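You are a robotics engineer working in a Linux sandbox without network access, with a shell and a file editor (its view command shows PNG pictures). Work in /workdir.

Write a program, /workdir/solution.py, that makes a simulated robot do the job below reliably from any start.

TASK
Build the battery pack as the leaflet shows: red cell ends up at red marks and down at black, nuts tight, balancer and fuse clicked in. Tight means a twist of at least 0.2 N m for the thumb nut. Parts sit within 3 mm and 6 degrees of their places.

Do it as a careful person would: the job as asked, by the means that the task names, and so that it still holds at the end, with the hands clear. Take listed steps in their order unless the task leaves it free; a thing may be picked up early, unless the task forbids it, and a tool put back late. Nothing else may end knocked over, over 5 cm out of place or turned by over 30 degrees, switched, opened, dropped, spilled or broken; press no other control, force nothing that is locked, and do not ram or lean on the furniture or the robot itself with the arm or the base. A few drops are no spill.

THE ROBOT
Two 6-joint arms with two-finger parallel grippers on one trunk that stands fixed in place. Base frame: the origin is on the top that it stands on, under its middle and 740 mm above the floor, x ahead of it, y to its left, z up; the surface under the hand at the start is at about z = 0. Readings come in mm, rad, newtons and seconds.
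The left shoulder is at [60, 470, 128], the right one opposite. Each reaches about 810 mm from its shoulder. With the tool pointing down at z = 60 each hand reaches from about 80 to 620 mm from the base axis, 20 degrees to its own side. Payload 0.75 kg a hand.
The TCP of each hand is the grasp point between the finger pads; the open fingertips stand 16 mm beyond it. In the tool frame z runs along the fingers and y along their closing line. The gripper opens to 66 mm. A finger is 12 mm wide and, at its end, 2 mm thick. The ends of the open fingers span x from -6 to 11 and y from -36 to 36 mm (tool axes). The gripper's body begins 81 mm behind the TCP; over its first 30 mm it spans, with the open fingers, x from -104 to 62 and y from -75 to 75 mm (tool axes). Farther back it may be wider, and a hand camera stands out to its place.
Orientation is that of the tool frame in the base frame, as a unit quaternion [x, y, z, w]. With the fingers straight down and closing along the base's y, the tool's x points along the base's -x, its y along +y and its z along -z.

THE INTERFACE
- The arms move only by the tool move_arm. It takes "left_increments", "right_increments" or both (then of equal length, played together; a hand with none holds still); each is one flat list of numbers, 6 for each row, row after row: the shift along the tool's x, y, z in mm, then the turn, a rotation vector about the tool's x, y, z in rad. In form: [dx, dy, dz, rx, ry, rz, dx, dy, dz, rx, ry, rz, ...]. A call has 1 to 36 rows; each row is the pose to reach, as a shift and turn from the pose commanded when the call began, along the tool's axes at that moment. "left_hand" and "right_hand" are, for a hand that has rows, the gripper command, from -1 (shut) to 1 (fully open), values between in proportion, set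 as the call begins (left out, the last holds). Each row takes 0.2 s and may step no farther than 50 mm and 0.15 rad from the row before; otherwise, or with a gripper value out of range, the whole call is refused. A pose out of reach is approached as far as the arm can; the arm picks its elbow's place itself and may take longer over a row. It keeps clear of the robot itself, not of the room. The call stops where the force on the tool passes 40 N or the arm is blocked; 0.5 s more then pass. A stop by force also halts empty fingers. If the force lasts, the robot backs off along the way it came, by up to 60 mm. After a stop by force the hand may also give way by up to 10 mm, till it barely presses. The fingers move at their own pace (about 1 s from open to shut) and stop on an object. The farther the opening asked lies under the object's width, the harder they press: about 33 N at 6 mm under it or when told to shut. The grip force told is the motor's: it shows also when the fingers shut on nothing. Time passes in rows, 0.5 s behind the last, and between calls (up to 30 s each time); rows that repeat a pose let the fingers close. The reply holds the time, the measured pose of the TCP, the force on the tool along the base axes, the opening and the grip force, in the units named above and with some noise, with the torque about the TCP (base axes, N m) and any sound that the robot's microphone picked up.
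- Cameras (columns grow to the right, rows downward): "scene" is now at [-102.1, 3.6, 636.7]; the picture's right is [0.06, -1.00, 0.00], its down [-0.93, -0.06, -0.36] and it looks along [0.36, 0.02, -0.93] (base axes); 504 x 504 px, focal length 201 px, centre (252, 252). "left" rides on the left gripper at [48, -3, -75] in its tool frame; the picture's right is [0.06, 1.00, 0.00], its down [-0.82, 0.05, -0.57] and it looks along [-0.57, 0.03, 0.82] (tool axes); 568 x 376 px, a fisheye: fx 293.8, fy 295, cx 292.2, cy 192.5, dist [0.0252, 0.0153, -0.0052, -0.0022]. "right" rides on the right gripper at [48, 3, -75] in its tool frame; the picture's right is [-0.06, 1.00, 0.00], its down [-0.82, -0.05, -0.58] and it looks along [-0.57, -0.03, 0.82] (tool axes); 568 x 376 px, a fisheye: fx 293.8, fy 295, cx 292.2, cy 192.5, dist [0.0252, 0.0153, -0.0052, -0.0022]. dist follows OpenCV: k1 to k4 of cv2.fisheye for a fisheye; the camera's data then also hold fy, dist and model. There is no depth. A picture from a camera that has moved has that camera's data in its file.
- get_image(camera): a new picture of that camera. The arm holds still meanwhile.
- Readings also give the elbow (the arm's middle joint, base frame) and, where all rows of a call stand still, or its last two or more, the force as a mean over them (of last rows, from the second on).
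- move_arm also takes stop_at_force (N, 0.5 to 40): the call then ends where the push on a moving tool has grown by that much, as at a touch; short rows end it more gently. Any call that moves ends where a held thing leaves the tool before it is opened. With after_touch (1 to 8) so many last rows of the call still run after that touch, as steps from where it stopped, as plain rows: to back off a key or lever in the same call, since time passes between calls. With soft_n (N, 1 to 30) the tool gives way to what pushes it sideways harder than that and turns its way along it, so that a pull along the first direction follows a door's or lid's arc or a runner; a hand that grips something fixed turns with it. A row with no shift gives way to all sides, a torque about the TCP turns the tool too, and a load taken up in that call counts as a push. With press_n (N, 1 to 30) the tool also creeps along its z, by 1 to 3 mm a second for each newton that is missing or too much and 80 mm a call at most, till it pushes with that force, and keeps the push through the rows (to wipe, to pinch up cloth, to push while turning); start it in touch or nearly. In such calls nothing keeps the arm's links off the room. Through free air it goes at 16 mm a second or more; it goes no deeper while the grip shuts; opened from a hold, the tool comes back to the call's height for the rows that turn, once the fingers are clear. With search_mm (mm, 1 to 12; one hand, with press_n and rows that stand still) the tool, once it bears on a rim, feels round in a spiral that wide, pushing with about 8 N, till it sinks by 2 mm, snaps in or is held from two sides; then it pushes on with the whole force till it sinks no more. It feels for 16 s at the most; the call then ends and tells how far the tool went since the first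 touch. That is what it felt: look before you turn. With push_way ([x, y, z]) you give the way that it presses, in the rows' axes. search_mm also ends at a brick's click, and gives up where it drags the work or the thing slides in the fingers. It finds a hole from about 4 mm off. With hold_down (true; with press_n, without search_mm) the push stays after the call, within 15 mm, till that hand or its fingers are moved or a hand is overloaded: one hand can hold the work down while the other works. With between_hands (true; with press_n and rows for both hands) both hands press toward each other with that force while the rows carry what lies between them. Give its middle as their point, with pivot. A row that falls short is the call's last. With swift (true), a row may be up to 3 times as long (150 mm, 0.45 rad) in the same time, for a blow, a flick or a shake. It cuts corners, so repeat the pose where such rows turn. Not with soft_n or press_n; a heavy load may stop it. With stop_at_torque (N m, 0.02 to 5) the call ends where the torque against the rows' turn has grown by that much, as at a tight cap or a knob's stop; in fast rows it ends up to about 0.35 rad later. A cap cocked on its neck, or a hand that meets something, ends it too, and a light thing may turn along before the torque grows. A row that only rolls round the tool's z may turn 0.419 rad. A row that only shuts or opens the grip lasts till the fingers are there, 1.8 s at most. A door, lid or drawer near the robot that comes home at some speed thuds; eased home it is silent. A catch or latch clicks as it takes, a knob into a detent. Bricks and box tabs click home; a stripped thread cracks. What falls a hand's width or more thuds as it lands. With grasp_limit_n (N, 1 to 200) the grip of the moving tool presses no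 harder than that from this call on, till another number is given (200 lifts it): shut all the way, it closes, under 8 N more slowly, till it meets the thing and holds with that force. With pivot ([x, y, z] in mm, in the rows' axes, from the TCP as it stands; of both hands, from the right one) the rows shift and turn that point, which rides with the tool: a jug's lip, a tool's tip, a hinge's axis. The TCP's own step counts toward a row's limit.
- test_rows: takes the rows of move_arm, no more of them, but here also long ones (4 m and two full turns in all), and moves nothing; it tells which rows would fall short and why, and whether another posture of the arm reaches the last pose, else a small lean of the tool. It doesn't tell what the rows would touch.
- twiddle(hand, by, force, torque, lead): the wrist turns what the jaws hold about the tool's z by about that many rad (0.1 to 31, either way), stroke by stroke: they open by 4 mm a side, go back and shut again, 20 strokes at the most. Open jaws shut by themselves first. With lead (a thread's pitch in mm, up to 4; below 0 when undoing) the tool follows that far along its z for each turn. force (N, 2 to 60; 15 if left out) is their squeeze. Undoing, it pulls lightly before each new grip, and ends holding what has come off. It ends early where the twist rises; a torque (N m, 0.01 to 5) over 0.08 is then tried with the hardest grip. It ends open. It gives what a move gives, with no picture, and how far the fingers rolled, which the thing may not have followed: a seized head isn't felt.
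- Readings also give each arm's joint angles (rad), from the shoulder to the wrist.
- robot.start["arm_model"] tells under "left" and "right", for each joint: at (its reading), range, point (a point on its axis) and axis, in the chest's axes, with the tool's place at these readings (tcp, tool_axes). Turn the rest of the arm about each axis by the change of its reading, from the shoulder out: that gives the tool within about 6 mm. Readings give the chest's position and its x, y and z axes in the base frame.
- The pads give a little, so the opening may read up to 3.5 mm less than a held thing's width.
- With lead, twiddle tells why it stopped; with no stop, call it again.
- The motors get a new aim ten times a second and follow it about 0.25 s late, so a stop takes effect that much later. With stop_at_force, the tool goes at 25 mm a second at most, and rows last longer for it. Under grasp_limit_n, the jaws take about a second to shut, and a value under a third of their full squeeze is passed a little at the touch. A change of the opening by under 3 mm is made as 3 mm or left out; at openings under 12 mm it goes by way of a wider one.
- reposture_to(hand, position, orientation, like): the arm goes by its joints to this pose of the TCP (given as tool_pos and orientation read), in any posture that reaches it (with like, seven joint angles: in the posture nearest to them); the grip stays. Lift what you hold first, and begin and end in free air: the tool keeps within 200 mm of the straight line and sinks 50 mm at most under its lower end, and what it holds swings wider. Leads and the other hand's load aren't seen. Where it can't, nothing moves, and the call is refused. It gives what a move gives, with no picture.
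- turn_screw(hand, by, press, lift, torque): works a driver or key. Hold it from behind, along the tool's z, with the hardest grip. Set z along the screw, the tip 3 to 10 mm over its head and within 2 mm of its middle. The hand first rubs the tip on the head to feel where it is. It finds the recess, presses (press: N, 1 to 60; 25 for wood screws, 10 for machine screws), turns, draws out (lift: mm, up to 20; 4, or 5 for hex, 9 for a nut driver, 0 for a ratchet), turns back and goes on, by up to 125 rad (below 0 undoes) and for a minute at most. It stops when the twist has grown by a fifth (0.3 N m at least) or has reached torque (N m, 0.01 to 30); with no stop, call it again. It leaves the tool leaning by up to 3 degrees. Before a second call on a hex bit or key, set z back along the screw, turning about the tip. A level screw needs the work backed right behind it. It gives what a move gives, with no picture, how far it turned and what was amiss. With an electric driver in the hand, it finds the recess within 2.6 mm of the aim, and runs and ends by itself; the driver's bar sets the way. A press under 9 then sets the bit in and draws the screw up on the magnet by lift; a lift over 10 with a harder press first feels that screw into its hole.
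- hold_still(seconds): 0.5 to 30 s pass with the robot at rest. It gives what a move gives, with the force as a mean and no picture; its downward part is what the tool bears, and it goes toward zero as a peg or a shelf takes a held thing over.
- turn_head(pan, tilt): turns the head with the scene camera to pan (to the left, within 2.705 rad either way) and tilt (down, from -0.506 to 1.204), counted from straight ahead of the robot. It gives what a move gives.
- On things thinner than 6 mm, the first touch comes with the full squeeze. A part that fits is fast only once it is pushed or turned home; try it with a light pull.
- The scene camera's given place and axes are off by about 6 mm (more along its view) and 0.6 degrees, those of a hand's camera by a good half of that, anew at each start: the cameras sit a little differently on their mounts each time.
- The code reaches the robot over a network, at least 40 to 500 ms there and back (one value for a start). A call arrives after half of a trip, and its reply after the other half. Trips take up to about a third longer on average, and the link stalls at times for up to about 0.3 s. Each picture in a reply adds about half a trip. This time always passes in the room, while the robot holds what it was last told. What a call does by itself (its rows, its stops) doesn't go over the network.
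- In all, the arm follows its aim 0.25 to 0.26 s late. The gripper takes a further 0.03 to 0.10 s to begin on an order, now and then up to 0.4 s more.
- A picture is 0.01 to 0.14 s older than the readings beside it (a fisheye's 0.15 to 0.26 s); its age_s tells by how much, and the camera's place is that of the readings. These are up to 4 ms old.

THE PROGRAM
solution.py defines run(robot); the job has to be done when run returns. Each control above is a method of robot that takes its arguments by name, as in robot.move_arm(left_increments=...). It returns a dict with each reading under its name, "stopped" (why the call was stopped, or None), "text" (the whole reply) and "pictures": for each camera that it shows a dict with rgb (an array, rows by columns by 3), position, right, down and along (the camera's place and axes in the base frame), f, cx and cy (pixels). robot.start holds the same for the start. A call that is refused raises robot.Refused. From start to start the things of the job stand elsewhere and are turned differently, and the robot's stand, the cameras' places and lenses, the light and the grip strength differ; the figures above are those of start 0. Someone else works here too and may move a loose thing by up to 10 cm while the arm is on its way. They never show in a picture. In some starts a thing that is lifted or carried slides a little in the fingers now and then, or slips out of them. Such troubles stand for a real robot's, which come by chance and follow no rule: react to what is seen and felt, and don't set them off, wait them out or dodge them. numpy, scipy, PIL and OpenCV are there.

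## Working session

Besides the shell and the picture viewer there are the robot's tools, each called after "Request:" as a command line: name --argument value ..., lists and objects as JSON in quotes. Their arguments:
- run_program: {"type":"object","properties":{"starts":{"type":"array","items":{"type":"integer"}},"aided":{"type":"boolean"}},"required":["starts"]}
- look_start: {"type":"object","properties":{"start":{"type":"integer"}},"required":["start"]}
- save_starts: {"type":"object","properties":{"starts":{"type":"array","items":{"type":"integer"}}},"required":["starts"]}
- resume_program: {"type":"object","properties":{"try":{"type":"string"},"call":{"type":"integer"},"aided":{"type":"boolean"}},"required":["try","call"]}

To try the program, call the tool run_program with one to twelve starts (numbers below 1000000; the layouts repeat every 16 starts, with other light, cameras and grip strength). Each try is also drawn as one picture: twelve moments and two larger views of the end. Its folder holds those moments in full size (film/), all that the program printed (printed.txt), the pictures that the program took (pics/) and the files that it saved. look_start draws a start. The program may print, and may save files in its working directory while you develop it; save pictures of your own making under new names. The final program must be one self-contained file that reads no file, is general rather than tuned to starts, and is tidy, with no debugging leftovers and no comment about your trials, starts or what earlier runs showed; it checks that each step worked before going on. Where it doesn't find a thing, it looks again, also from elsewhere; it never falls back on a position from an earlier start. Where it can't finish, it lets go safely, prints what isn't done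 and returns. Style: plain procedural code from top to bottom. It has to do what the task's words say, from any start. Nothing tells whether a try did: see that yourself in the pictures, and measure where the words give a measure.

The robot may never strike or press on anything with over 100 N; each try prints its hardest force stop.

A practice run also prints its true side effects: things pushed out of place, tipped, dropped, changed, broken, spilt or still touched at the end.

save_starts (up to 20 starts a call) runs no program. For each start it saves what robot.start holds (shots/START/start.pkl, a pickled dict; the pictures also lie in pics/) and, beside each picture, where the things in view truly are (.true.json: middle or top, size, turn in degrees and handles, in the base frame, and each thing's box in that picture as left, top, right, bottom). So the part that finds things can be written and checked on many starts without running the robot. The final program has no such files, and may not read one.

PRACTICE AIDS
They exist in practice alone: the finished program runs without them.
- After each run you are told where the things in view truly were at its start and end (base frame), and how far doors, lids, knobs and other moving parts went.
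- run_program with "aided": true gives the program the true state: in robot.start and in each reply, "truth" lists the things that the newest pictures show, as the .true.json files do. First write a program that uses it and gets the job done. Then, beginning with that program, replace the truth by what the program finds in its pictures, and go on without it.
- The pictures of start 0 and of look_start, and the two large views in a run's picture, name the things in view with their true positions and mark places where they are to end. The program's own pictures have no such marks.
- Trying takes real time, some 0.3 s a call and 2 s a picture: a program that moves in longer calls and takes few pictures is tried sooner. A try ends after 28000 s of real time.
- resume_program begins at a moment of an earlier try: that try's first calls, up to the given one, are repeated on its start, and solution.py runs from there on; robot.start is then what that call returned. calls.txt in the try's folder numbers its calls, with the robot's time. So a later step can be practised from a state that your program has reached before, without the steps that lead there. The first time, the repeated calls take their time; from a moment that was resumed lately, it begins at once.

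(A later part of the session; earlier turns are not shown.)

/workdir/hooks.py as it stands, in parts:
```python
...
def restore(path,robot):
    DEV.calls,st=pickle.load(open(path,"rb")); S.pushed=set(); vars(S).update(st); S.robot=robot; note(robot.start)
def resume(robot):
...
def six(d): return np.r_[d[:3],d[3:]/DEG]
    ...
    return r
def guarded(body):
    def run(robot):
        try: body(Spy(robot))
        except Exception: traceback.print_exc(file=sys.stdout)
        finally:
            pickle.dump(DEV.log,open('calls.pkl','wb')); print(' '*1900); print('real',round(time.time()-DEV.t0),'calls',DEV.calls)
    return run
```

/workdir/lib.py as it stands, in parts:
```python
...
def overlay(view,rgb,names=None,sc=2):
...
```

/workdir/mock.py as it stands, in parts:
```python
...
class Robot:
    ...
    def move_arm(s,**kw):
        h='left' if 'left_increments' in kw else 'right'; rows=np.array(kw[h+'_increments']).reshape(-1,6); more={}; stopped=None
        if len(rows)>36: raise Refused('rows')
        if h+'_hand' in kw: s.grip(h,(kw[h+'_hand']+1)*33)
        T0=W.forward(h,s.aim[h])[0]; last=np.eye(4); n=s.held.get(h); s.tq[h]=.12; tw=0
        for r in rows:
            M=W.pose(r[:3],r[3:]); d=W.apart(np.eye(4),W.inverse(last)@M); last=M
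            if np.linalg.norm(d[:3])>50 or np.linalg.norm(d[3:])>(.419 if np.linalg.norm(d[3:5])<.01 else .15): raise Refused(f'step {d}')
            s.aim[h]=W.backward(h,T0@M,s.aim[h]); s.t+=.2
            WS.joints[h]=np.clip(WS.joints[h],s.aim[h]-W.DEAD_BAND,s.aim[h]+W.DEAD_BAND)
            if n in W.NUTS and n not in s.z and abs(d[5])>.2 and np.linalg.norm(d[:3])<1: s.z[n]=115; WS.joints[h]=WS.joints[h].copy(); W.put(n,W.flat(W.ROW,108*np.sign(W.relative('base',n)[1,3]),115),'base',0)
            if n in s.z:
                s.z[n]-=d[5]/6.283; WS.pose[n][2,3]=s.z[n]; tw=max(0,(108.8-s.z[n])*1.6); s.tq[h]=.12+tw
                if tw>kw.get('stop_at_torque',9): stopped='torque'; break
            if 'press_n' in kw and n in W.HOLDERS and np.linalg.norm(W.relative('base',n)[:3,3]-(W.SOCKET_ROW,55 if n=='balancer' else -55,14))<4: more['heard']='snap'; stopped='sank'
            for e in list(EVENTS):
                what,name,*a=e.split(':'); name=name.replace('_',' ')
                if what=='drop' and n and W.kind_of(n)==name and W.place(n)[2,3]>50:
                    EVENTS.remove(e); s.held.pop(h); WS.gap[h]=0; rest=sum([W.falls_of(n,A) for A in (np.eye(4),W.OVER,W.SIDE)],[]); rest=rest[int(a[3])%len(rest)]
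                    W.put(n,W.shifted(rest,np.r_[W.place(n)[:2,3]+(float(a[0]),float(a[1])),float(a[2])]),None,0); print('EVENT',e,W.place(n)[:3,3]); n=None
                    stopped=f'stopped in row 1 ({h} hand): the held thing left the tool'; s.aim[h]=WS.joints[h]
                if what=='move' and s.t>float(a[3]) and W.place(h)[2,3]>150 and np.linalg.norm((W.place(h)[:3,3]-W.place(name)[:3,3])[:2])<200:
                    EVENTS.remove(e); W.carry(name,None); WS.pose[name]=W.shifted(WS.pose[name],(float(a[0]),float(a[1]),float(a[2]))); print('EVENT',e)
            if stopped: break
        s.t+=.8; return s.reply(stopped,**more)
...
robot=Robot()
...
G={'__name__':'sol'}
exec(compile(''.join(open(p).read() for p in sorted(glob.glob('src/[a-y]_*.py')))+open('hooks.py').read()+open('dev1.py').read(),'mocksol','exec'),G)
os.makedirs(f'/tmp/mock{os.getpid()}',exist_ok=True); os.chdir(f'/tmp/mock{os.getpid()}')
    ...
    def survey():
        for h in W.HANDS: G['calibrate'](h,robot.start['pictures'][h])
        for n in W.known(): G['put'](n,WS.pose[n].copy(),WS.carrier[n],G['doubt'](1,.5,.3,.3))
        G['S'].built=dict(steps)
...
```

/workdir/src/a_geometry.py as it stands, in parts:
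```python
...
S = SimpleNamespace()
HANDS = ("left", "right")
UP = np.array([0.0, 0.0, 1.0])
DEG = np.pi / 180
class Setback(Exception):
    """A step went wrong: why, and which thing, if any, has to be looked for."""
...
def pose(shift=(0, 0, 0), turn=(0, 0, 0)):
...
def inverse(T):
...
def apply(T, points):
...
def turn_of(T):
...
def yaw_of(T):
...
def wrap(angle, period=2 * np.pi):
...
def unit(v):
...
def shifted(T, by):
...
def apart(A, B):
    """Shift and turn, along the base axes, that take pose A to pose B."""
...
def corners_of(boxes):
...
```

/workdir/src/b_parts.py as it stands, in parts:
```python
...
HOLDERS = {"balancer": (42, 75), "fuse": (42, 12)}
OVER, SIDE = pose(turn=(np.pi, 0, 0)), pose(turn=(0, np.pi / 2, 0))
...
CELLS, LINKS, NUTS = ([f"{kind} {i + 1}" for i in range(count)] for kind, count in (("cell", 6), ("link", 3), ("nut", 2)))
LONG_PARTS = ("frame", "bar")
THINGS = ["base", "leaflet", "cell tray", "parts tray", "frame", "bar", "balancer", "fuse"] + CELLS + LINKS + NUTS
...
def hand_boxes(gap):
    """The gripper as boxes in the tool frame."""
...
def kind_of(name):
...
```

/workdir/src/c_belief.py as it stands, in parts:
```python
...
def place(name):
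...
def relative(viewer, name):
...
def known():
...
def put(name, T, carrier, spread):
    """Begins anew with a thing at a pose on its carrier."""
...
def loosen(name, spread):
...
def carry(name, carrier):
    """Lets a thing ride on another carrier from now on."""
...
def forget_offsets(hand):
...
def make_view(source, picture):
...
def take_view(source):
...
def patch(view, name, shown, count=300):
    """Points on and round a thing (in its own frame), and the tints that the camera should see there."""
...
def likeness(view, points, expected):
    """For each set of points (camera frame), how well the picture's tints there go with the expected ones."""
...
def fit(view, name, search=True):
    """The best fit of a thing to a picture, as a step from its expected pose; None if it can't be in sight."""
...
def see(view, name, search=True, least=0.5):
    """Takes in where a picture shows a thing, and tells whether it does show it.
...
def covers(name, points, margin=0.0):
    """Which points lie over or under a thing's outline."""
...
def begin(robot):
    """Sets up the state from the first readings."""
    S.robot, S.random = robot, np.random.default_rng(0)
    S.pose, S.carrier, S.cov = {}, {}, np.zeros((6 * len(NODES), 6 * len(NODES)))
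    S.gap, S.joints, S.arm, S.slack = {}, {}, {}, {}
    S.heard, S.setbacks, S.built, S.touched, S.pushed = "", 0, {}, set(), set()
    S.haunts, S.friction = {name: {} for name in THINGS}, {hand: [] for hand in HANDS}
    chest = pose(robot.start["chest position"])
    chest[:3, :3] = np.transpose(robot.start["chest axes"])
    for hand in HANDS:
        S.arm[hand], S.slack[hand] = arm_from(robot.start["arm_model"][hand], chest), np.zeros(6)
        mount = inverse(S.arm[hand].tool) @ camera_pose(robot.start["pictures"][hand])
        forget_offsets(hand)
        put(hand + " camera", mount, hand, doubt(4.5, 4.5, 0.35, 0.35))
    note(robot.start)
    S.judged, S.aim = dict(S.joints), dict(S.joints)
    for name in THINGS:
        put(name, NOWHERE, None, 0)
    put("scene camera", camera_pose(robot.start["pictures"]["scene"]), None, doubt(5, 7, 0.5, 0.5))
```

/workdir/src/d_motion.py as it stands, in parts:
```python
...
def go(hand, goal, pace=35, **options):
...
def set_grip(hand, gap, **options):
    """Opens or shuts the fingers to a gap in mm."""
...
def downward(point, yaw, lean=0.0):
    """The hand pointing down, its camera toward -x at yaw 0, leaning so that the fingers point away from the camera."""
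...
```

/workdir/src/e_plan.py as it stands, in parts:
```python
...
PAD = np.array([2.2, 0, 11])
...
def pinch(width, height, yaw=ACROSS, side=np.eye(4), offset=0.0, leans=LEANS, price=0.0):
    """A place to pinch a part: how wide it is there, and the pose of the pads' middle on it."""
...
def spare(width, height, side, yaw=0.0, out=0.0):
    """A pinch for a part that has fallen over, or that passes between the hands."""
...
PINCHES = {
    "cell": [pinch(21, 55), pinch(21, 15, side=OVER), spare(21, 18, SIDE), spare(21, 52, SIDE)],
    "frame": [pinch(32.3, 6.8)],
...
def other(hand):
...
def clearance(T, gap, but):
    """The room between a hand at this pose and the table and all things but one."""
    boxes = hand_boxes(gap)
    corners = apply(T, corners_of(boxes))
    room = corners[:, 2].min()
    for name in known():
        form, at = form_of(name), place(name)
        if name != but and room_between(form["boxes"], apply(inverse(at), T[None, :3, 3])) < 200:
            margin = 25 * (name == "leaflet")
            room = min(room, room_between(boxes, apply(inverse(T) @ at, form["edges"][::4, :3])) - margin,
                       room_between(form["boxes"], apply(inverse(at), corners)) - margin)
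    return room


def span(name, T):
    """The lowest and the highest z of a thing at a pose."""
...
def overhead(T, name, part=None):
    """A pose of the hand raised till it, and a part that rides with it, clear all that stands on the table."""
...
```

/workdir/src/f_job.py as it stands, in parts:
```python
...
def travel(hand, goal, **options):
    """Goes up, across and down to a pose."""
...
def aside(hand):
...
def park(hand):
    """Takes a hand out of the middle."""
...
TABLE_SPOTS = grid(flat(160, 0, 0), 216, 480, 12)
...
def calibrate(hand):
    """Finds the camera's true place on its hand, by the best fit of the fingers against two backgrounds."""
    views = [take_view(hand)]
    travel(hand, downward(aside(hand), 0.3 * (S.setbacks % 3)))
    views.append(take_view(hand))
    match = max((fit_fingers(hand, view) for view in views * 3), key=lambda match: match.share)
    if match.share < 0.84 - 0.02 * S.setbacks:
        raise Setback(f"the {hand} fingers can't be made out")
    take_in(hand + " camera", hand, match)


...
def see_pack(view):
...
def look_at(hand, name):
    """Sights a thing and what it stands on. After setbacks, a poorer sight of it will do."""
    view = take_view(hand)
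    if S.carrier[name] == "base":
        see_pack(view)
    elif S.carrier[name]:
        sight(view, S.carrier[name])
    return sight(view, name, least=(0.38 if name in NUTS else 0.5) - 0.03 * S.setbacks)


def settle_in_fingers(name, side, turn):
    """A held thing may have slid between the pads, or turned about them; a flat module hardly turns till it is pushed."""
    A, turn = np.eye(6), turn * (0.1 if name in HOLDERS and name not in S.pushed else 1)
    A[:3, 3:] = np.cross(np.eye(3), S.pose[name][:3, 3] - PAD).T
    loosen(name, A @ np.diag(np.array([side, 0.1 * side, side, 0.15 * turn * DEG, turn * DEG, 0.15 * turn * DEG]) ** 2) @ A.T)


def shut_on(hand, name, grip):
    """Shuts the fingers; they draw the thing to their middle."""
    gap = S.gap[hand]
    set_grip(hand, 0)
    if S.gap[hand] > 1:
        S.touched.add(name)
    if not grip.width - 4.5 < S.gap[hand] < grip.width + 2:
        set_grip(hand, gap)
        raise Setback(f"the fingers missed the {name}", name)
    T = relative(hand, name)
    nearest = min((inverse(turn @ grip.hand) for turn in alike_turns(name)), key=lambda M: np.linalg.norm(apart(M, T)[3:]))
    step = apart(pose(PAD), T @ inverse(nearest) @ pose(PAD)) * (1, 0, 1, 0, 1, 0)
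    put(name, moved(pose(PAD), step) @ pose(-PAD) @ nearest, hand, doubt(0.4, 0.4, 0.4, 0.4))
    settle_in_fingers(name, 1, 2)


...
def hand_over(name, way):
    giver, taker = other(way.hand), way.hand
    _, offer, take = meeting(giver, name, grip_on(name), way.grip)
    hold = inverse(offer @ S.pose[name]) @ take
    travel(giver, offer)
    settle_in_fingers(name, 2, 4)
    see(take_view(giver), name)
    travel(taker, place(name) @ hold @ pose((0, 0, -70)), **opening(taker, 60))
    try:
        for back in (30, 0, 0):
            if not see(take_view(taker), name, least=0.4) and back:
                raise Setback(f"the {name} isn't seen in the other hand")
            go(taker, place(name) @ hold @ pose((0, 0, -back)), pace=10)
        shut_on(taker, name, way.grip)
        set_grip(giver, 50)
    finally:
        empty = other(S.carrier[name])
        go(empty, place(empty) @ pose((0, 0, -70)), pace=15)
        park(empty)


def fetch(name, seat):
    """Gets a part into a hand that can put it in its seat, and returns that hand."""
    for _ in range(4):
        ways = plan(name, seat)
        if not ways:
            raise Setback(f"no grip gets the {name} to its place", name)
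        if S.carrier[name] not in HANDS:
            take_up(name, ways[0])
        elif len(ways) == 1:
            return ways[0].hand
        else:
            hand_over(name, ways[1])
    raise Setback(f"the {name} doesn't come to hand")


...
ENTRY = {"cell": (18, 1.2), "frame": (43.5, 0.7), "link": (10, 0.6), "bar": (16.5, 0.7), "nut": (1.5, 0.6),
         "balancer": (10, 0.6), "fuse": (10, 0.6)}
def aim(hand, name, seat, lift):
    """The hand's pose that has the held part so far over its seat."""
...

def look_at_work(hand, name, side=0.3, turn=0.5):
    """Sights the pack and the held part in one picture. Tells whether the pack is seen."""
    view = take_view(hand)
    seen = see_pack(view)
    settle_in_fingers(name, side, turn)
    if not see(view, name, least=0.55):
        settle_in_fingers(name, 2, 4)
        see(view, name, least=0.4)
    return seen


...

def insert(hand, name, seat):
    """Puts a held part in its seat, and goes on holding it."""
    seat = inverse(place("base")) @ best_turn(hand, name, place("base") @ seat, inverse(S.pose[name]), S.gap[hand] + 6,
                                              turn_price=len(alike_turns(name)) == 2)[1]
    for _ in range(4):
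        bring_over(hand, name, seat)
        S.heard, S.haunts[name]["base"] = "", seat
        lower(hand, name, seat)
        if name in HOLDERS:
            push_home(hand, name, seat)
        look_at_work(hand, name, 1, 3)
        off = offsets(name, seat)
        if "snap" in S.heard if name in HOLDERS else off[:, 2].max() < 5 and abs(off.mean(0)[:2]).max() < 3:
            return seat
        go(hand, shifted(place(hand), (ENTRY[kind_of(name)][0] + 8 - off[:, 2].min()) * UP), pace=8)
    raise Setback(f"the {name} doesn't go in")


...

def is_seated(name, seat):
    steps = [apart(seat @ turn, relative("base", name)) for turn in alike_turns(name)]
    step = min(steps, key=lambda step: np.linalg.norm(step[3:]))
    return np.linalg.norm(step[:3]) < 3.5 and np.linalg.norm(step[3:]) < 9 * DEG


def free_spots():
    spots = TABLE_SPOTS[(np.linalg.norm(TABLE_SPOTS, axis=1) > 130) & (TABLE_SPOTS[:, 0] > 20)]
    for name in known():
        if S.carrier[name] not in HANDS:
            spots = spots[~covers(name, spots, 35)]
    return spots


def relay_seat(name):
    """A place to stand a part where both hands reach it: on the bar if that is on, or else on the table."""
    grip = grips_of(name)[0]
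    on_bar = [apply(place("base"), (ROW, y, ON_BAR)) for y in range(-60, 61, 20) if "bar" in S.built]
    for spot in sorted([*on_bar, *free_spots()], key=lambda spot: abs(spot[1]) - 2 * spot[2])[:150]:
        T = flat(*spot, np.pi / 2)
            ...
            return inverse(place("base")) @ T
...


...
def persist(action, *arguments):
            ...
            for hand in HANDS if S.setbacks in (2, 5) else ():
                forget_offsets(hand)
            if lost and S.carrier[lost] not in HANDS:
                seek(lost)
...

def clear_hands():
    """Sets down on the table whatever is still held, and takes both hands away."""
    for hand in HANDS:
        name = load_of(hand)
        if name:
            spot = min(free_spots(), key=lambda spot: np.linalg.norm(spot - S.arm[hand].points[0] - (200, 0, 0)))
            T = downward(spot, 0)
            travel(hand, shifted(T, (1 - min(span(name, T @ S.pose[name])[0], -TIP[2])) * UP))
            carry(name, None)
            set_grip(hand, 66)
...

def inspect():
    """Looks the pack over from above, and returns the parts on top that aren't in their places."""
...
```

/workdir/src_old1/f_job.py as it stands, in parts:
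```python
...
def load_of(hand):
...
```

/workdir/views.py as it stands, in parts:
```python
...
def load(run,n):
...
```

```bash
cd /workdir; cp -r src src_old9; python3 - <<'EOF'
import re
p='src/f_job.py'; s=open(p).read()
old=s[s.index('def settle_in_fingers'):s.index('def shut_on')]
new='''def slackness(name, side, turn):
    """The covariance of a held thing that may have slid between the pads, or turned about them."""
    A = np.eye(6)
    A[:3, 3:] = np.cross(np.eye(3), S.pose[name][:3, 3] - PAD).T
    return A @ np.diag(np.array([side, 0.1 * side, side, 0.15 * turn * DEG, turn * DEG, 0.15 * turn * DEG]) ** 2) @ A.T


def settle_in_fingers(name, side, turn):
    """Allows for the usual play in a grip; a flat module hardly turns till it is pushed."""
    loosen(name, slackness(name, side, turn * (0.1 if name in HOLDERS and name not in S.pushed else 1)))


def has_shifted(name, before):
    step = apart(pose(PAD), S.pose[name] @ inverse(before) @ pose(PAD))
    return np.linalg.norm(step[:3]) > 5 or np.linalg.norm(step[3:]) > 10 * DEG


def find_in_fingers(view, name):
    """Looks for a held part far down in the fingers, or swung about them. Tells whether it is clearly there."""
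    held, cov, options = S.pose[name], S.cov, [(0, 0, None)]
    down = -UP @ place(S.carrier[name])[:3, :3] * (1, 0, 1)
    for turn, slide in itertools.product((0, 12, -12, 26, -26, 42, -42, 60, -60, 80, -80, 100, -100), (0, 7, 14)):
        S.pose[name], S.cov = pose(PAD, (0, turn * DEG, 0)) @ pose(slide * down - PAD) @ held, cov.copy()
        loosen(name, slackness(name, 3, 6))
        match = fit(view, name)
        if match:
            S.pose[name] = S.pose[name] @ pose(match.step[:3], match.step[3:])
            options.append(((match.share - 0.25) * match.count * (0.7 if has_shifted(name, held) else 1), match.share, S.pose[name]))
    _, share, S.pose[name] = max(options, key=lambda option: option[0])
    S.cov = cov
    if share < 0.5 or not has_shifted(name, held):
        S.pose[name] = held
        return False
    loosen(name, slackness(name, 3, 6))
    return see(view, name, search=False, least=0)


def see_held(view, name, side, turn):
    """Sights a held part, which may have given way by so many mm and degrees, or by more."""
    settle_in_fingers(name, side, turn)
    if see(view, name, least=0.55):
        return True
    settle_in_fingers(name, 2, 4)
    return see(view, name, least=0.55) or find_in_fingers(view, name) or see(view, name, least=0.3)


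def free_spots():
    spots = TABLE_SPOTS[(np.linalg.norm(TABLE_SPOTS, axis=1) > 130) & (TABLE_SPOTS[:, 0] > 20)]
    for name in known():
        if S.carrier[name] not in HANDS:
            spots = spots[~covers(name, spots, 35)]
    return spots


def set_down(hand):
    """Lays what a hand holds on its nearest face, on free table near where the hand last took something."""
    name, taken = load_of(hand), S.taken[hand]
    spot = min(free_spots(), key=lambda spot: np.linalg.norm(spot - taken[:3, 3]))
    T = downward(spot, yaw_of(taken) + np.pi, -wrap(np.arctan2(*S.pose[name][[0, 2], 2]), np.pi / 2))
    lowest = min(span(name, T @ S.pose[name])[0], apply(T, corners_of(hand_boxes(S.gap[hand])))[:, 2].min())
    travel(hand, shifted(T, (12 - lowest) * UP))
    go(hand, shifted(T, (1 - lowest) * UP), pace=4, touching=True)
    carry(name, None)
    set_grip(hand, S.gap[hand] + 14)
    go(hand, shifted(place(hand), 45 * UP), pace=12)


def check_hold(view, name, side, turn):
    """Sights a part that is being carried. One that isn't seen is set down, to be taken anew."""
    if not see_held(view, name, side, turn):
        set_down(S.carrier[name])
        raise Setback(f"the {name} isn't seen in the fingers", name)


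'''
s=s.replace(old,new)
s=s.replace('''    shut_on(hand, name, grip)
    go(hand, shifted(place(hand), 25 * UP), pace=8)
''','''    shut_on(hand, name, grip)
    S.taken[hand] = place(hand)
    go(hand, shifted(place(hand), 25 * UP), pace=8)
    go(hand, overhead(place(hand), name))
    check_hold(take_view(hand), name, 0.5, 1)
''')
s=s.replace('''    travel(giver, offer)
    settle_in_fingers(name, 2, 4)
    see(take_view(giver), name)
''','''    travel(giver, offer)
    check_hold(take_view(giver), name, 2, 4)
''')
s=s.replace('''        if not ways:
            raise Setback(f"no grip gets''','''        if not ways:
            if S.carrier[name] in HANDS:
                set_down(S.carrier[name])
            raise Setback(f"no grip gets''')
old=s[s.index('def look_at_work'):s.index('def insert')]
new='''def look_ahead(hand, name, side=2, turn=4):
    """Sights the pack and the part that is on its way there in one picture. Tells whether the pack is seen."""
    view, held = take_view(hand), S.pose[name]
    seen = see_pack(view)
    check_hold(view, name, side, turn)
    if has_shifted(name, held):
        raise Setback(f"the {name} has shifted in the fingers")
    return seen


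def bring_over(hand, name, seat):
    """Brings a held part to just over its seat. A long part comes by way of a pose from which it doesn't hide
    the pack, and a cell by way of one over the other cells."""
    entry = ENTRY[kind_of(name)][0]
    outward = unit(np.cross(UP, place("base")[:3, 3] - S.arm[hand].points[0])) * np.sign(S.arm[hand].points[0, 1])
    park(other(hand))
    travel(hand, shifted(aim(hand, name, seat, 95 if name in CELLS else entry + 30), 45 * outward * (name in LONG_PARTS)))
    if name in CELLS or name in LONG_PARTS:
        look_ahead(hand, name)
        go(hand, aim(hand, name, seat, entry + 25), pace=15)
    if not look_ahead(hand, name):
        raise Setback("the pack isn't where it was", "base")
    go(hand, aim(hand, name, seat, entry + 6), pace=10)
    look_ahead(hand, name, 0.3, 0.5)


'''
s=s.replace(old,new)
s=s.replace('''        look_at_work(hand, name, 1, 3)
        off =''','''        view = take_view(hand)
        see_pack(view)
        see_held(view, name, 1, 3)
        off =''')
old=s[s.index('def free_spots():',s.index('def is_seated')):s.index('def relay_seat')]
s=s[:s.index('def free_spots():',s.index('def is_seated'))]+s[s.index('def relay_seat'):]
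old=s[s.index('def clear_hands'):s.index('def inspect')]
s=s.replace(old,'''def clear_hands():
    """Sets down whatever is still held, and takes both hands away."""
    for hand in HANDS:
        if load_of(hand):
            set_down(hand)
        park(hand)


''')
s=s.replace('''    views.append(take_view(hand))
    match = max''','''    views.append(take_view(hand))
    S.taken[hand] = place(hand)
    match = max''')
open(p,'w').write(s)
p='src/c_belief.py'; s=open(p).read()
s=s.replace("S.gap, S.joints, S.arm, S.slack = {}, {}, {}, {}","S.gap, S.joints, S.arm, S.slack, S.taken = {}, {}, {}, {}, {}")
open(p,'w').write(s)
p='src/e_plan.py'; s=open(p).read()
s=s.replace('''"cell": [pinch(21, 55), pinch(21, 15, side=OVER), spare(21, 18, SIDE), spare(21, 52, SIDE)],''','''"cell": [pinch(21, 48), pinch(21, 22, side=OVER), pinch(21, 57, price=3), pinch(21, 13, side=OVER, price=3),
             spare(21, 18, SIDE), spare(21, 52, SIDE)],''')
s=s.replace('''    room = corners[:, 2].min()
''','''    room = corners[:, 2].min() - np.clip(span(but, place(but))[0], -3, 0)
''')
open(p,'w').write(s)
EOF
grep -n "look_at_work\|free_spots" src/*; cat t3.py | head -60
```

```text
src/f_job.py:261:def free_spots():
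src/f_job.py:272:    spot = min(free_spots(), key=lambda spot: np.linalg.norm(spot - taken[:3, 3]))
src/f_job.py:485:    for spot in sorted([*on_bar, *free_spots()], key=lambda spot: abs(spot[1]) - 2 * spot[2])[:150]:
from lib import *
from t2 import truth_of
KN={'pack base':'base','cell frame':'frame','clamp bar':'bar','balancer module':'balancer','fuse':'fuse','round cell':'cell','cell link':'link','thumb nut':'nut','cell carrier':'cell tray','pack parts board':'parts tray'}
def setup(k):
    class R: start=pickle.load(open(f'shots/{k}/start.pkl','rb'))
    begin(R); cnt={}
    for t in truth_of(k)['things']:
        if t['name'] not in KN: continue
        kind=KN[t['name']]; cnt[kind]=cnt.get(kind,0)+1; n=kind+(f' {cnt[kind]}' if kind in('cell','link','nut') else '')
        T=flat(*t['centre'][:2],t['foot_top_z'][0],(t['yaw']+90)*DEG)
        if t['tilt']>90: T=flat(0,0,70)@T@OVER
        put(n,T,None,0)
    view=make_view('scene',R.start['pictures']['scene'])
    keep={n:S.pose[n] for n in THINGS[4:]}
    for n in ('parts tray','cell tray'):
        if n not in known():
            for m in keep: S.pose[m]=NOWHERE
            if n=='cell tray':
                for cell, hole in zip(CELLS, TRAY_HOLES): put(cell, flat(*hole, 5), "cell tray", 0)
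            find(view,n,rests_of(n),TABLE_SPOTS,least=.5)
            for m in keep: put(m,keep[m],None,0)
            T=place(n); yaw=yaw_of(T)
            if n=='cell tray': S.pose[n]=flat(*np.mean([keep[c][:2,3] for c in CELLS],0),0,yaw)
            else: yaw=yaw_of(keep['fuse']); S.pose[n]=flat(*keep['fuse'][:2,3],0,yaw)@flat(-42,-12,0)
    find(view, "leaflet", rests_of("leaflet"), grid(flat(380, 0, 0), 100, 260, 15), least=0.5)
if __name__=='__main__':
  for k in map(int,sys.argv[1:]):
    setup(k); t=time.time(); out=[]
    for kind,seat in STEPS:
        if seat is None: continue
        n=next_part(kind,seat); ways=plan(n,seat); s=kind[:3]+':'
        if not ways:
            grip=grips_of(n)[0]
            on_bar = [apply(place("base"), (ROW, y, ON_BAR)) for y in range(-60, 61, 20) if "bar" in S.built]
            for spot in sorted([*on_bar, *free_spots()], key=lambda spot: abs(spot[1]) - 2 * spot[2])[:150]:
                T = flat(*spot, np.pi / 2)
                if all(best_turn(hand, n, T, grip.hand, grip.width + 16)[0] < 4 for hand in HANDS): 
                    put(n,T,None,0); s+=f'relay({spot[0]:.0f},{spot[1]:.0f},{spot[2]:.0f})'; ways=plan(n,seat); break
        s+='>'.join(f"{w.hand[0]}{w.grip.width:.0f}/{w.grip.price:.0f}" for w in ways) if ways else 'NONE'
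        out.append(s); put(n,seat,'base',0); S.built[n]=seat
    print(k,'leaflet' in known(),' '.join(out),round(time.time()-t,1),flush=True)
```

```bash
cd /workdir; export OMP_NUM_THREADS=1; python3 - <<'EOF'
p='src/f_job.py'; s=open(p).read()
s=s.replace('''    S.taken[hand] = place(hand)
    match = max''','''    match = max''')
s=s.replace('''    T = downward(spot, yaw_of(taken) + np.pi, -wrap(np.arctan2(*S.pose[name][[0, 2], 2]), np.pi / 2))
''','''    axis = min(S.pose[name][:3, :3].T, key=lambda axis: abs(axis[1]))
    T = downward(spot, yaw_of(taken) + np.pi, wrap(np.arctan2(axis[0], axis[2]), np.pi / 2))
''')
open(p,'w').write(s)
p='src/c_belief.py'; s=open(p).read()
s=s.replace('''        forget_offsets(hand)
        put(hand + " camera"''','''        S.taken[hand] = downward(aside(hand), 0)
        forget_offsets(hand)
        put(hand + " camera"''')
open(p,'w').write(s)
p='hooks.py'; s=open(p).read()
s=s.replace("vars(S).update(st); S.robot=robot;","vars(S).update(st); vars(S).setdefault('taken',{h:downward(aside(h),0) for h in HANDS}); S.robot=robot;")
s=s.replace('''def guarded(body):''','''_fif=find_in_fingers
def find_in_fingers(view,name):
    before=S.pose[name]; t=time.time(); r=_fif(view,name); print(f"   <{view['n']}> IN FINGERS {name} {r} {six(apart(pose(PAD),S.pose[name]@inverse(before)@pose(PAD)))} ({time.time()-t:.1f}s)"); return r
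_set_down=set_down
def set_down(hand):
    print('SET DOWN',hand,load_of(hand)); _set_down(hand)
def guarded(body):''')
open(p,'w').write(s)
p='mock.py'; s=open(p).read()
s=s.replace("        for h in W.HANDS: G['calibrate'](h,robot.start['pictures'][h])\n","")
s=s.replace("""                if what=='move' and""","""                if what=='shift' and n and W.kind_of(n)==name and WS.carrier[n]==h and W.place(n)[2,3]>float(a[2]):
                    EVENTS.remove(e); WS.pose[n]=W.pose(W.PAD,(0,float(a[1])*W.DEG,0))@W.pose(np.array([0,0,float(a[0])])-W.PAD)@WS.pose[n]; print('EVENT',e)
                if what=='move' and""")
open(p,'w').write(s)
EOF
cat > t38.py <<'EOF'
# see_held on saved views: real cases, low shares, and forced searches on normal views
from views import *
import time,random
def one(f,force=False,jolt=None):
    source,pic,st,truth=pickle.load(open(f,'rb')); S.pushed=set(); vars(S).update(st); v=make_view(source,pic); name=load_of(source)
    if not name: return
    good=pickle.load(open(f+'.after','rb'))[0][name]
    see_pack(v)
    if jolt: S.pose[name]=inverse(pose(PAD,(0,jolt[1]*DEG,0))@pose(jolt[0]*(-UP@place(source)[:3,:3]*(1,0,1))-PAD))@good
    before=S.pose[name]; t=time.time()
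    if force: settle_in_fingers(name,2,4); r=find_in_fingers(v,name)
    else: r=see_held(v,name,2,4)
    d=apart(pose(PAD),S.pose[name]@inverse(good if jolt else before)@pose(PAD)); m=fit(v,name,False)
    print(f[5:-4].replace('start','').replace('views/',''),name,'force' if force else jolt or '',r,np.r_[d[:3],d[3:]/DEG].round(1),m and round(m.share,2),f'{time.time()-t:.0f}s',flush=True)
def at(r,n): return glob.glob(f'runs/{r.replace("_","_start")}/views/{n:04d}?.pkl')[0]
if sys.argv[1]=='real':
    for r,n in (('030_43',160),('030_43',162),('030_43',164),('028_31',78),('028_31',80),('028_31',84),('030_42',100),('030_42',102),('028_34',596),('030_47',569),('030_43',144),('030_40',93)): one(at(r,n))
else:
    random.seed(int(sys.argv[2])); fs=glob.glob('runs/030_start4[14-9]/views/*.pkl')+glob.glob('runs/028_start3[2-9]/views/*.pkl'); random.shuffle(fs); seen={}
    for f in fs:
        source,pic,st,truth=pickle.load(open(f,'rb'))
        names=[n for n in THINGS if st['carrier'][n]==source]
        if not names or not os.path.exists(f+'.after'): continue
        k=kind_of(names[0]); seen[k]=seen.get(k,0)+1
        if seen[k]>int(sys.argv[3]): continue
        if sys.argv[1]=='force': one(f,True)
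        else: one(f,False,random.choice([(0,29),(0,-29),(0,15),(0,-15),(15 if k=='cell' else 5,0)]))
EOF
(python3 t38.py real > /tmp/a1.txt 2>&1; python3 t38.py force 1 2 >> /tmp/a1.txt 2>&1) & python3 t38.py jolt 2 4 > /tmp/a2.txt 2>&1; wait; cat /tmp/a1.txt /tmp/a2.txt
```

```text
Still running in the background as job /tmp/bash_jobs.1000/bdbc3ae01a22 (pid 10878).
```

```bash
cat /tmp/a1.txt /tmp/a2.txt
```

```text
030_43/0160l frame  True [  1.7  -0.   -0.3  -0.5 -29.    1.2] 0.61 24s
030_43/0162l frame  True [  1.7  -0.   -0.4  -0.7 -29.    1.2] 0.55 31s
030_43/0164l frame  True [  1.5   0.2  -0.5   0.5 -21.6   6.5] 0.7 36s
028_31/0078l cell 4  True [ 0.8 -0.1 15.6  0.1  0.9  0. ] 0.75 23s
028_31/0080l cell 4  True [ 0.6 -0.  15.3 -0.  -0.4 -0. ] 0.72 24s
028_31/0084l cell 4  True [ 1.4 -0.  15.1 -0.2  3.1 -0. ] 0.64 28s
030_42/0100l cell 3  True [12.1 -0.2  8.1 -1.  72.9  0.4] 0.64 25s
030_42/0102l cell 3  True [ 13.8  -0.3  -3.7   0.6 102.4  -0.8] 0.66 22s
028_34/0596r fuse  True [-0.1  0.1 -0.2 -0.1  0.9  0.1] 0.39 17s
030_47/0569r fuse  True [ 0.4 -0.  -0.7 -0.  -1.8  0. ] 0.41 18s
030_43/0144r cell 6  True [-0.2  0.1  0.2 -0.1 -0.2 -0. ] 0.56 1s
030_40/0093l cell 4  True [ 4.6 -2.  -6.7 -2.1 -2.9  0.8] 0.81 20s
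028_35/0363r nut 1 force False [0. 0. 0. 0. 0. 0.] 0.81 19s
028_32/0645r fuse force False [0. 0. 0. 0. 0. 0.] 0.69 18s
028_34/0058l cell 5 force False [ 0. -0.  0. -0.  0.  0.] 0.78 19s
030_49/0179l frame force False [ 0. -0. -0. -0. -0.  0.] 0.76 25s
028_33/0059l cell 2 force False [ 0. -0.  0. -0. -0.  0.] 0.73 18s
028_32/0329l nut 1 force False [ 0. -0.  0.  0.  0. -0.] 0.92 18s
030_46/0219r link 2 force False [ 0. -0.  0. -0.  0.  0.] 0.87 19s
028_37/0223r link 3 force False [ 0.  0.  0. -0.  0. -0.] 0.86 20s
030_45/0178l frame force False [ 0.  0.  0.  0. -0.  0.] 0.86 33s
028_38/0544r balancer force False [-0. -0. -0.  0. -0. -0.] 0.87 20s
030_47/0545r balancer force False [-0.  0. -0. -0. -0. -0.] 0.87 22s
028_39/0285r bar force False [ 0.  0. -0. -0.  0.  0.] 0.92 26s
030_47/0578r fuse force False [ 0.  0. -0. -0. -0.  0.] 0.88 21s
028_32/0277r bar force False [ 0. -0. -0. -0.  0. -0.] 0.99 24s
030_46/0084l cell 4 (15, 0) True [ 0. -0. -0. -0. -0. -0.] 0.84 20s
028_36/0252r link 1 (0, -29) True [-1.   0.   2.8  0.2 12.7  0.4] 0.65 1s
028_33/0373r nut 1 (5, 0) True [ 0.3 -0.  -0.4 -0.2  0.3  0. ] 0.78 1s
028_34/0282r bar (0, -29) True [-0.2 -0.   0.1  0.1  0.  -0. ] 0.9 23s
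030_46/0538r balancer (5, 0) True [-0.  -0.  -0.  -0.1  0.1  0. ] 0.8 1s
030_45/0275r bar (0, -29) True [ 0.  0.  0. -0. -0. -0.] 0.96 2s
028_33/0088l cell 4 (0, 29) True [ 1.2 -0.5 -1.1  1.7  1.8 -0.2] 0.71 25s
028_36/0275r bar (0, -15) True [-0. -0.  0.  0.  0.  0.] 0.99 1s
028_32/0393r nut 2 (0, 29) True [-0.2  0.   0.2 -0.2 -0.4 -0.1] 0.69 1s
030_48/0530r fuse (5, 0) True [ 0.2  0.  -0.7  0.  -0.2 -0. ] 0.51 20s
030_48/0045l cell 5 (0, -29) True [ 0.3 -0.2  1.   0.9  4.7 -0.1] 0.61 1s
028_36/0300r nut 2 (0, -15) True [ 0.4 -0.  -0.6  0.2  1.  -0.1] 0.66 1s
030_45/0061l cell 5 (0, 29) True [ -1.9  -0.1  -4.4  -0.1 -27.6  -0.1] 0.54 1s
030_44/0257r bar (0, -29) True [-0.1 -0.  -0.   0.2  0.  -0. ] 0.89 1s
030_49/0181l frame (0, -15) True [ 0.  0. -0. -0.  0.  0.] 0.81 1s
030_41/0568r balancer (0, -29) True [ 0.3 -0.1 -0.1 -0.2 -1.5 -0. ] 0.61 22s
028_33/0321l nut 2 (0, -15) True [ 0.1 -0.  -0.1 -0.1  0.4  0. ] 0.81 1s
028_34/0177l frame (0, 15) True [-0.  0.  0.  0. -0.  0.] 0.83 2s
028_33/0554l balancer (5, 0) True [ 0.2 -0.1 -0.5 -0.1  0.2 -0. ] 0.86 1s
030_47/0159l frame (0, -29) True [ 0.   0.   0.  -0.2  0.  -0. ] 0.87 33s
030_49/0621r fuse (0, -15) True [-0.1 -0.1 -0.8 -0.6  3.4  0.3] 0.69 22s
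030_47/0555r balancer (0, -29) True [ 0.1  0.  -2.9  0.6 40.7 -0.8] 0.58 1s
028_32/0185l frame (0, 29) True [-0.  0.  0. -0. -0. -0.] 0.89 33s
028_37/0619r fuse (0, 15) True [  5.4  -0.   -8.6  -0.3 -83.7   0.8] 0.58 16s
030_41/0229r link 1 (0, 15) True [ 0.   0.  -0.  -0.  -0.1  0. ] 0.86 1s
030_45/0640r fuse (0, 15) True [-0.6  0.3  0.5  0.3  3.2 -1.1] 0.69 17s
028_33/0248r link 3 (0, -15) True [-0.6 -0.   1.6  0.1  9.4  0.1] 0.69 1s
030_44/0211r link 3 (0, -29) True [-1.   0.   3.2  0.3 16.4  0.4] 0.6 1s
```

```bash
cd /workdir; export OMP_NUM_THREADS=1; python3 - <<'EOF'
p='src/f_job.py'; s=open(p).read()
old=s[s.index('def has_shifted'):s.index('def free_spots')]
new='''def find_in_fingers(view, name, least):
    """Looks for a held part far down in the fingers, or swung about them. Tells whether it fits there that well."""
    held, cov, options = S.pose[name], S.cov, [(0, 0, None)]
    down = -UP @ place(S.carrier[name])[:3, :3] * (1, 0, 1)
    for turn, slide in itertools.product((0, 12, -12, 26, -26, 42, -42, 60, -60, 80, -80, 100, -100), (0, 7, 14)):
        S.pose[name], S.cov = pose(PAD, (0, turn * DEG, 0)) @ pose(slide * down - PAD) @ held, cov.copy()
        loosen(name, slackness(name, 3, 6))
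        match = fit(view, name)
        if match:
            options.append(((match.share - 0.4) * match.count, match.share, S.pose[name] @ pose(match.step[:3], match.step[3:])))
    _, share, best = max(options, key=lambda option: option[0])
    S.pose[name], S.cov = best if share > least else held, cov
    if share > least:
        loosen(name, slackness(name, 3, 6))
    return share > least


def see_held(view, name, side, turn):
    """Sights a held part, which may have given way by so many mm and degrees, or by more."""
    settle_in_fingers(name, side, turn)
    if see(view, name, least=0.55):
        return True
    settle_in_fingers(name, 2, 4)
    match = fit(view, name)
    share = match.share if match else 0
    found = share < 0.55 and find_in_fingers(view, name, max(0.5, share + 0.15))
    return see(view, name, search=not found, least=0.3)


'''
s=s.replace(old,new)
s=s.replace('''    if has_shifted(name, held):
        raise''','''    step = apart(pose(PAD), S.pose[name] @ inverse(held) @ pose(PAD))
    if np.linalg.norm(step[:3]) > 6 or np.linalg.norm(step[3:]) > 10 * DEG:
        raise''')
open(p,'w').write(s)
p='hooks.py'; s=open(p).read()
s=s.replace("def find_in_fingers(view,name):","def find_in_fingers(view,name,least):").replace("r=_fif(view,name);","r=_fif(view,name,least);")
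open(p,'w').write(s)
EOF
cat >> t38.py <<'EOF'
EOF
python3 - <<'EOF'
s=open('/workdir/t38.py').read()
s=s.replace("else:\n    random.seed","""elif sys.argv[1]=='low':
    import re
    for run in sorted(glob.glob('runs/028_*')+glob.glob('runs/030_*'))[int(sys.argv[2])::2]:
        if run.endswith(('42','40')): continue
        for n in sorted({int(m[1]) for m in re.finditer(r'<(\\d+)> (fuse|balancer|nut \\d|link \\d): \\S+ NOT SEEN',open(run+'/printed.txt',errors='ignore').read())}):
            f=glob.glob(f'{run}/views/{n:04d}?.pkl')
            if f: one(f[0])
else:
    random.seed""",1)
open('/workdir/t38.py','w').write(s)
EOF
python3 t38.py low 0 > /tmp/a1.txt 2>&1 & python3 t38.py low 1 > /tmp/a2.txt 2>&1; wait; cat /tmp/a1.txt /tmp/a2.txt
```

```text
028_34/0596r fuse  True [-0.1  0.1 -0.2 -0.1  0.9  0.1] 0.39 25s
030_44/0577r fuse  True [ 0.8  0.3 -2.5 -0.2 -0.1 -0. ] 0.57 1s
030_44/0582r fuse  True [-0.6  0.2  2.2  0.6 -4.6 -0.9] 0.48 27s
030_48/0288r nut 1  True [-0.1  0.   0.  -0.3 -0.4 -0. ] 0.55 2s
030_48/0530r fuse  True [ 0.5  0.3 -1.3 -0.  -0.3 -0. ] 0.52 27s
030_48/0538r fuse  True [ -1.8   0.1   0.9   2.1 -45.4  -1.2] 0.7 27s
030_50/0598r fuse  True [-0.1 -0.1 -0.1  0.   0.4 -0.1] 0.52 24s
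028_29/0322r nut 1  True [-0.1  0.1  0.1  0.7 -0.5 -0.2] 0.51 27s
028_29/0647r fuse  True [-0.4  0.3  1.1  0.1  0.4 -0.3] 0.54 1s
028_31/0649r fuse  True [ 0.5  0.  -0.5 -0.3  0.3 -0. ] 0.68 1s
028_31/0666r fuse  True [ 0.3 -0.   2.7  0.1  0.1  0. ] 0.56 1s
028_33/0577r fuse  True [ 1.   0.4 -2.6  0.1 -0.5 -0. ] 0.67 1s
028_37/0608r fuse  True [ 0.8  0.1 -2.5  0.  -0.2  0.2] 0.57 1s
028_37/0619r fuse  True [ 0.4  0.  -0.6 -0.  -0.3 -0.2] 0.53 1s
030_45/0642r fuse  True [ 0.1  0.1 -0.  -0.1 -0.  -0. ] 0.52 1s
030_47/0249r link 1  True [ 0.1 -0.  -0.  -0.2 -0.4 -0. ] 0.53 30s
030_47/0569r fuse  True [-2.9  0.   3.1  0.1 63.3  0.3] 0.54 29s
030_51/0314r nut 2  True [ 0.1  0.  -0.2 -0.1 -0.  -0. ] 0.51 29s
030_51/0694r fuse  True [-0.3  0.   2.1 -0.3 -0.  -0. ] 0.56 2s
030_51/0696r fuse  True [ 0.1  0.4 -0.1  0.  -0.2 -0.1] 0.51 21s
```

```bash
cd /workdir; export OMP_NUM_THREADS=1; cat > t39.py <<'EOF'
from views import *
ims=[]
for a in sys.argv[1:]:
    r,n=a.split(':'); f,src,pic,v=load('runs/'+r.replace('_','_start'),n); name=load_of(src); see_pack(v); settle_in_fingers(name,2,4)
    crop=lambda im: im[100:640,300:860]
    ims.append((a,crop(cv2.resize(pic['rgb'],None,fx=2,fy=2,interpolation=cv2.INTER_CUBIC))))
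    held,cov=S.pose[name],S.cov.copy(); m=fit(v,name); S.pose[name]=held@pose(m.step[:3],m.step[3:])
    def tint():
        p,c=patch(v,name,known(),1000); return round(float(likeness(v,apply(relative(v['camera'],name),p)[None],c)[0]),2)
    print(a,'near',m.share,m.count,tint()); ims.append(('near',crop(overlay(v,pic['rgb'],[name]))))
    S.pose[name]=held; find_in_fingers(v,name,0.4); m=fit(v,name,False); print(a,'far',m.share,m.count,tint(),turn_of(S.pose[name]@inverse(held))/DEG); ims.append(('far',crop(overlay(v,pic['rgb'],[name]))))
sheet(ims,'v/out.png',3,1)
EOF
python3 t39.py 030_48:538 030_47:569
```

```text
030_48:538 near 0.40384615384615385 52 0.45
030_48:538 far 0.5441176470588235 68 0.45 [ 0.28  4.26 -1.53]
030_47:569 near 0.36 75 0.4
030_47:569 far 0.5816326530612245 98 0.41 [-0.34  5.27  0.04]
```

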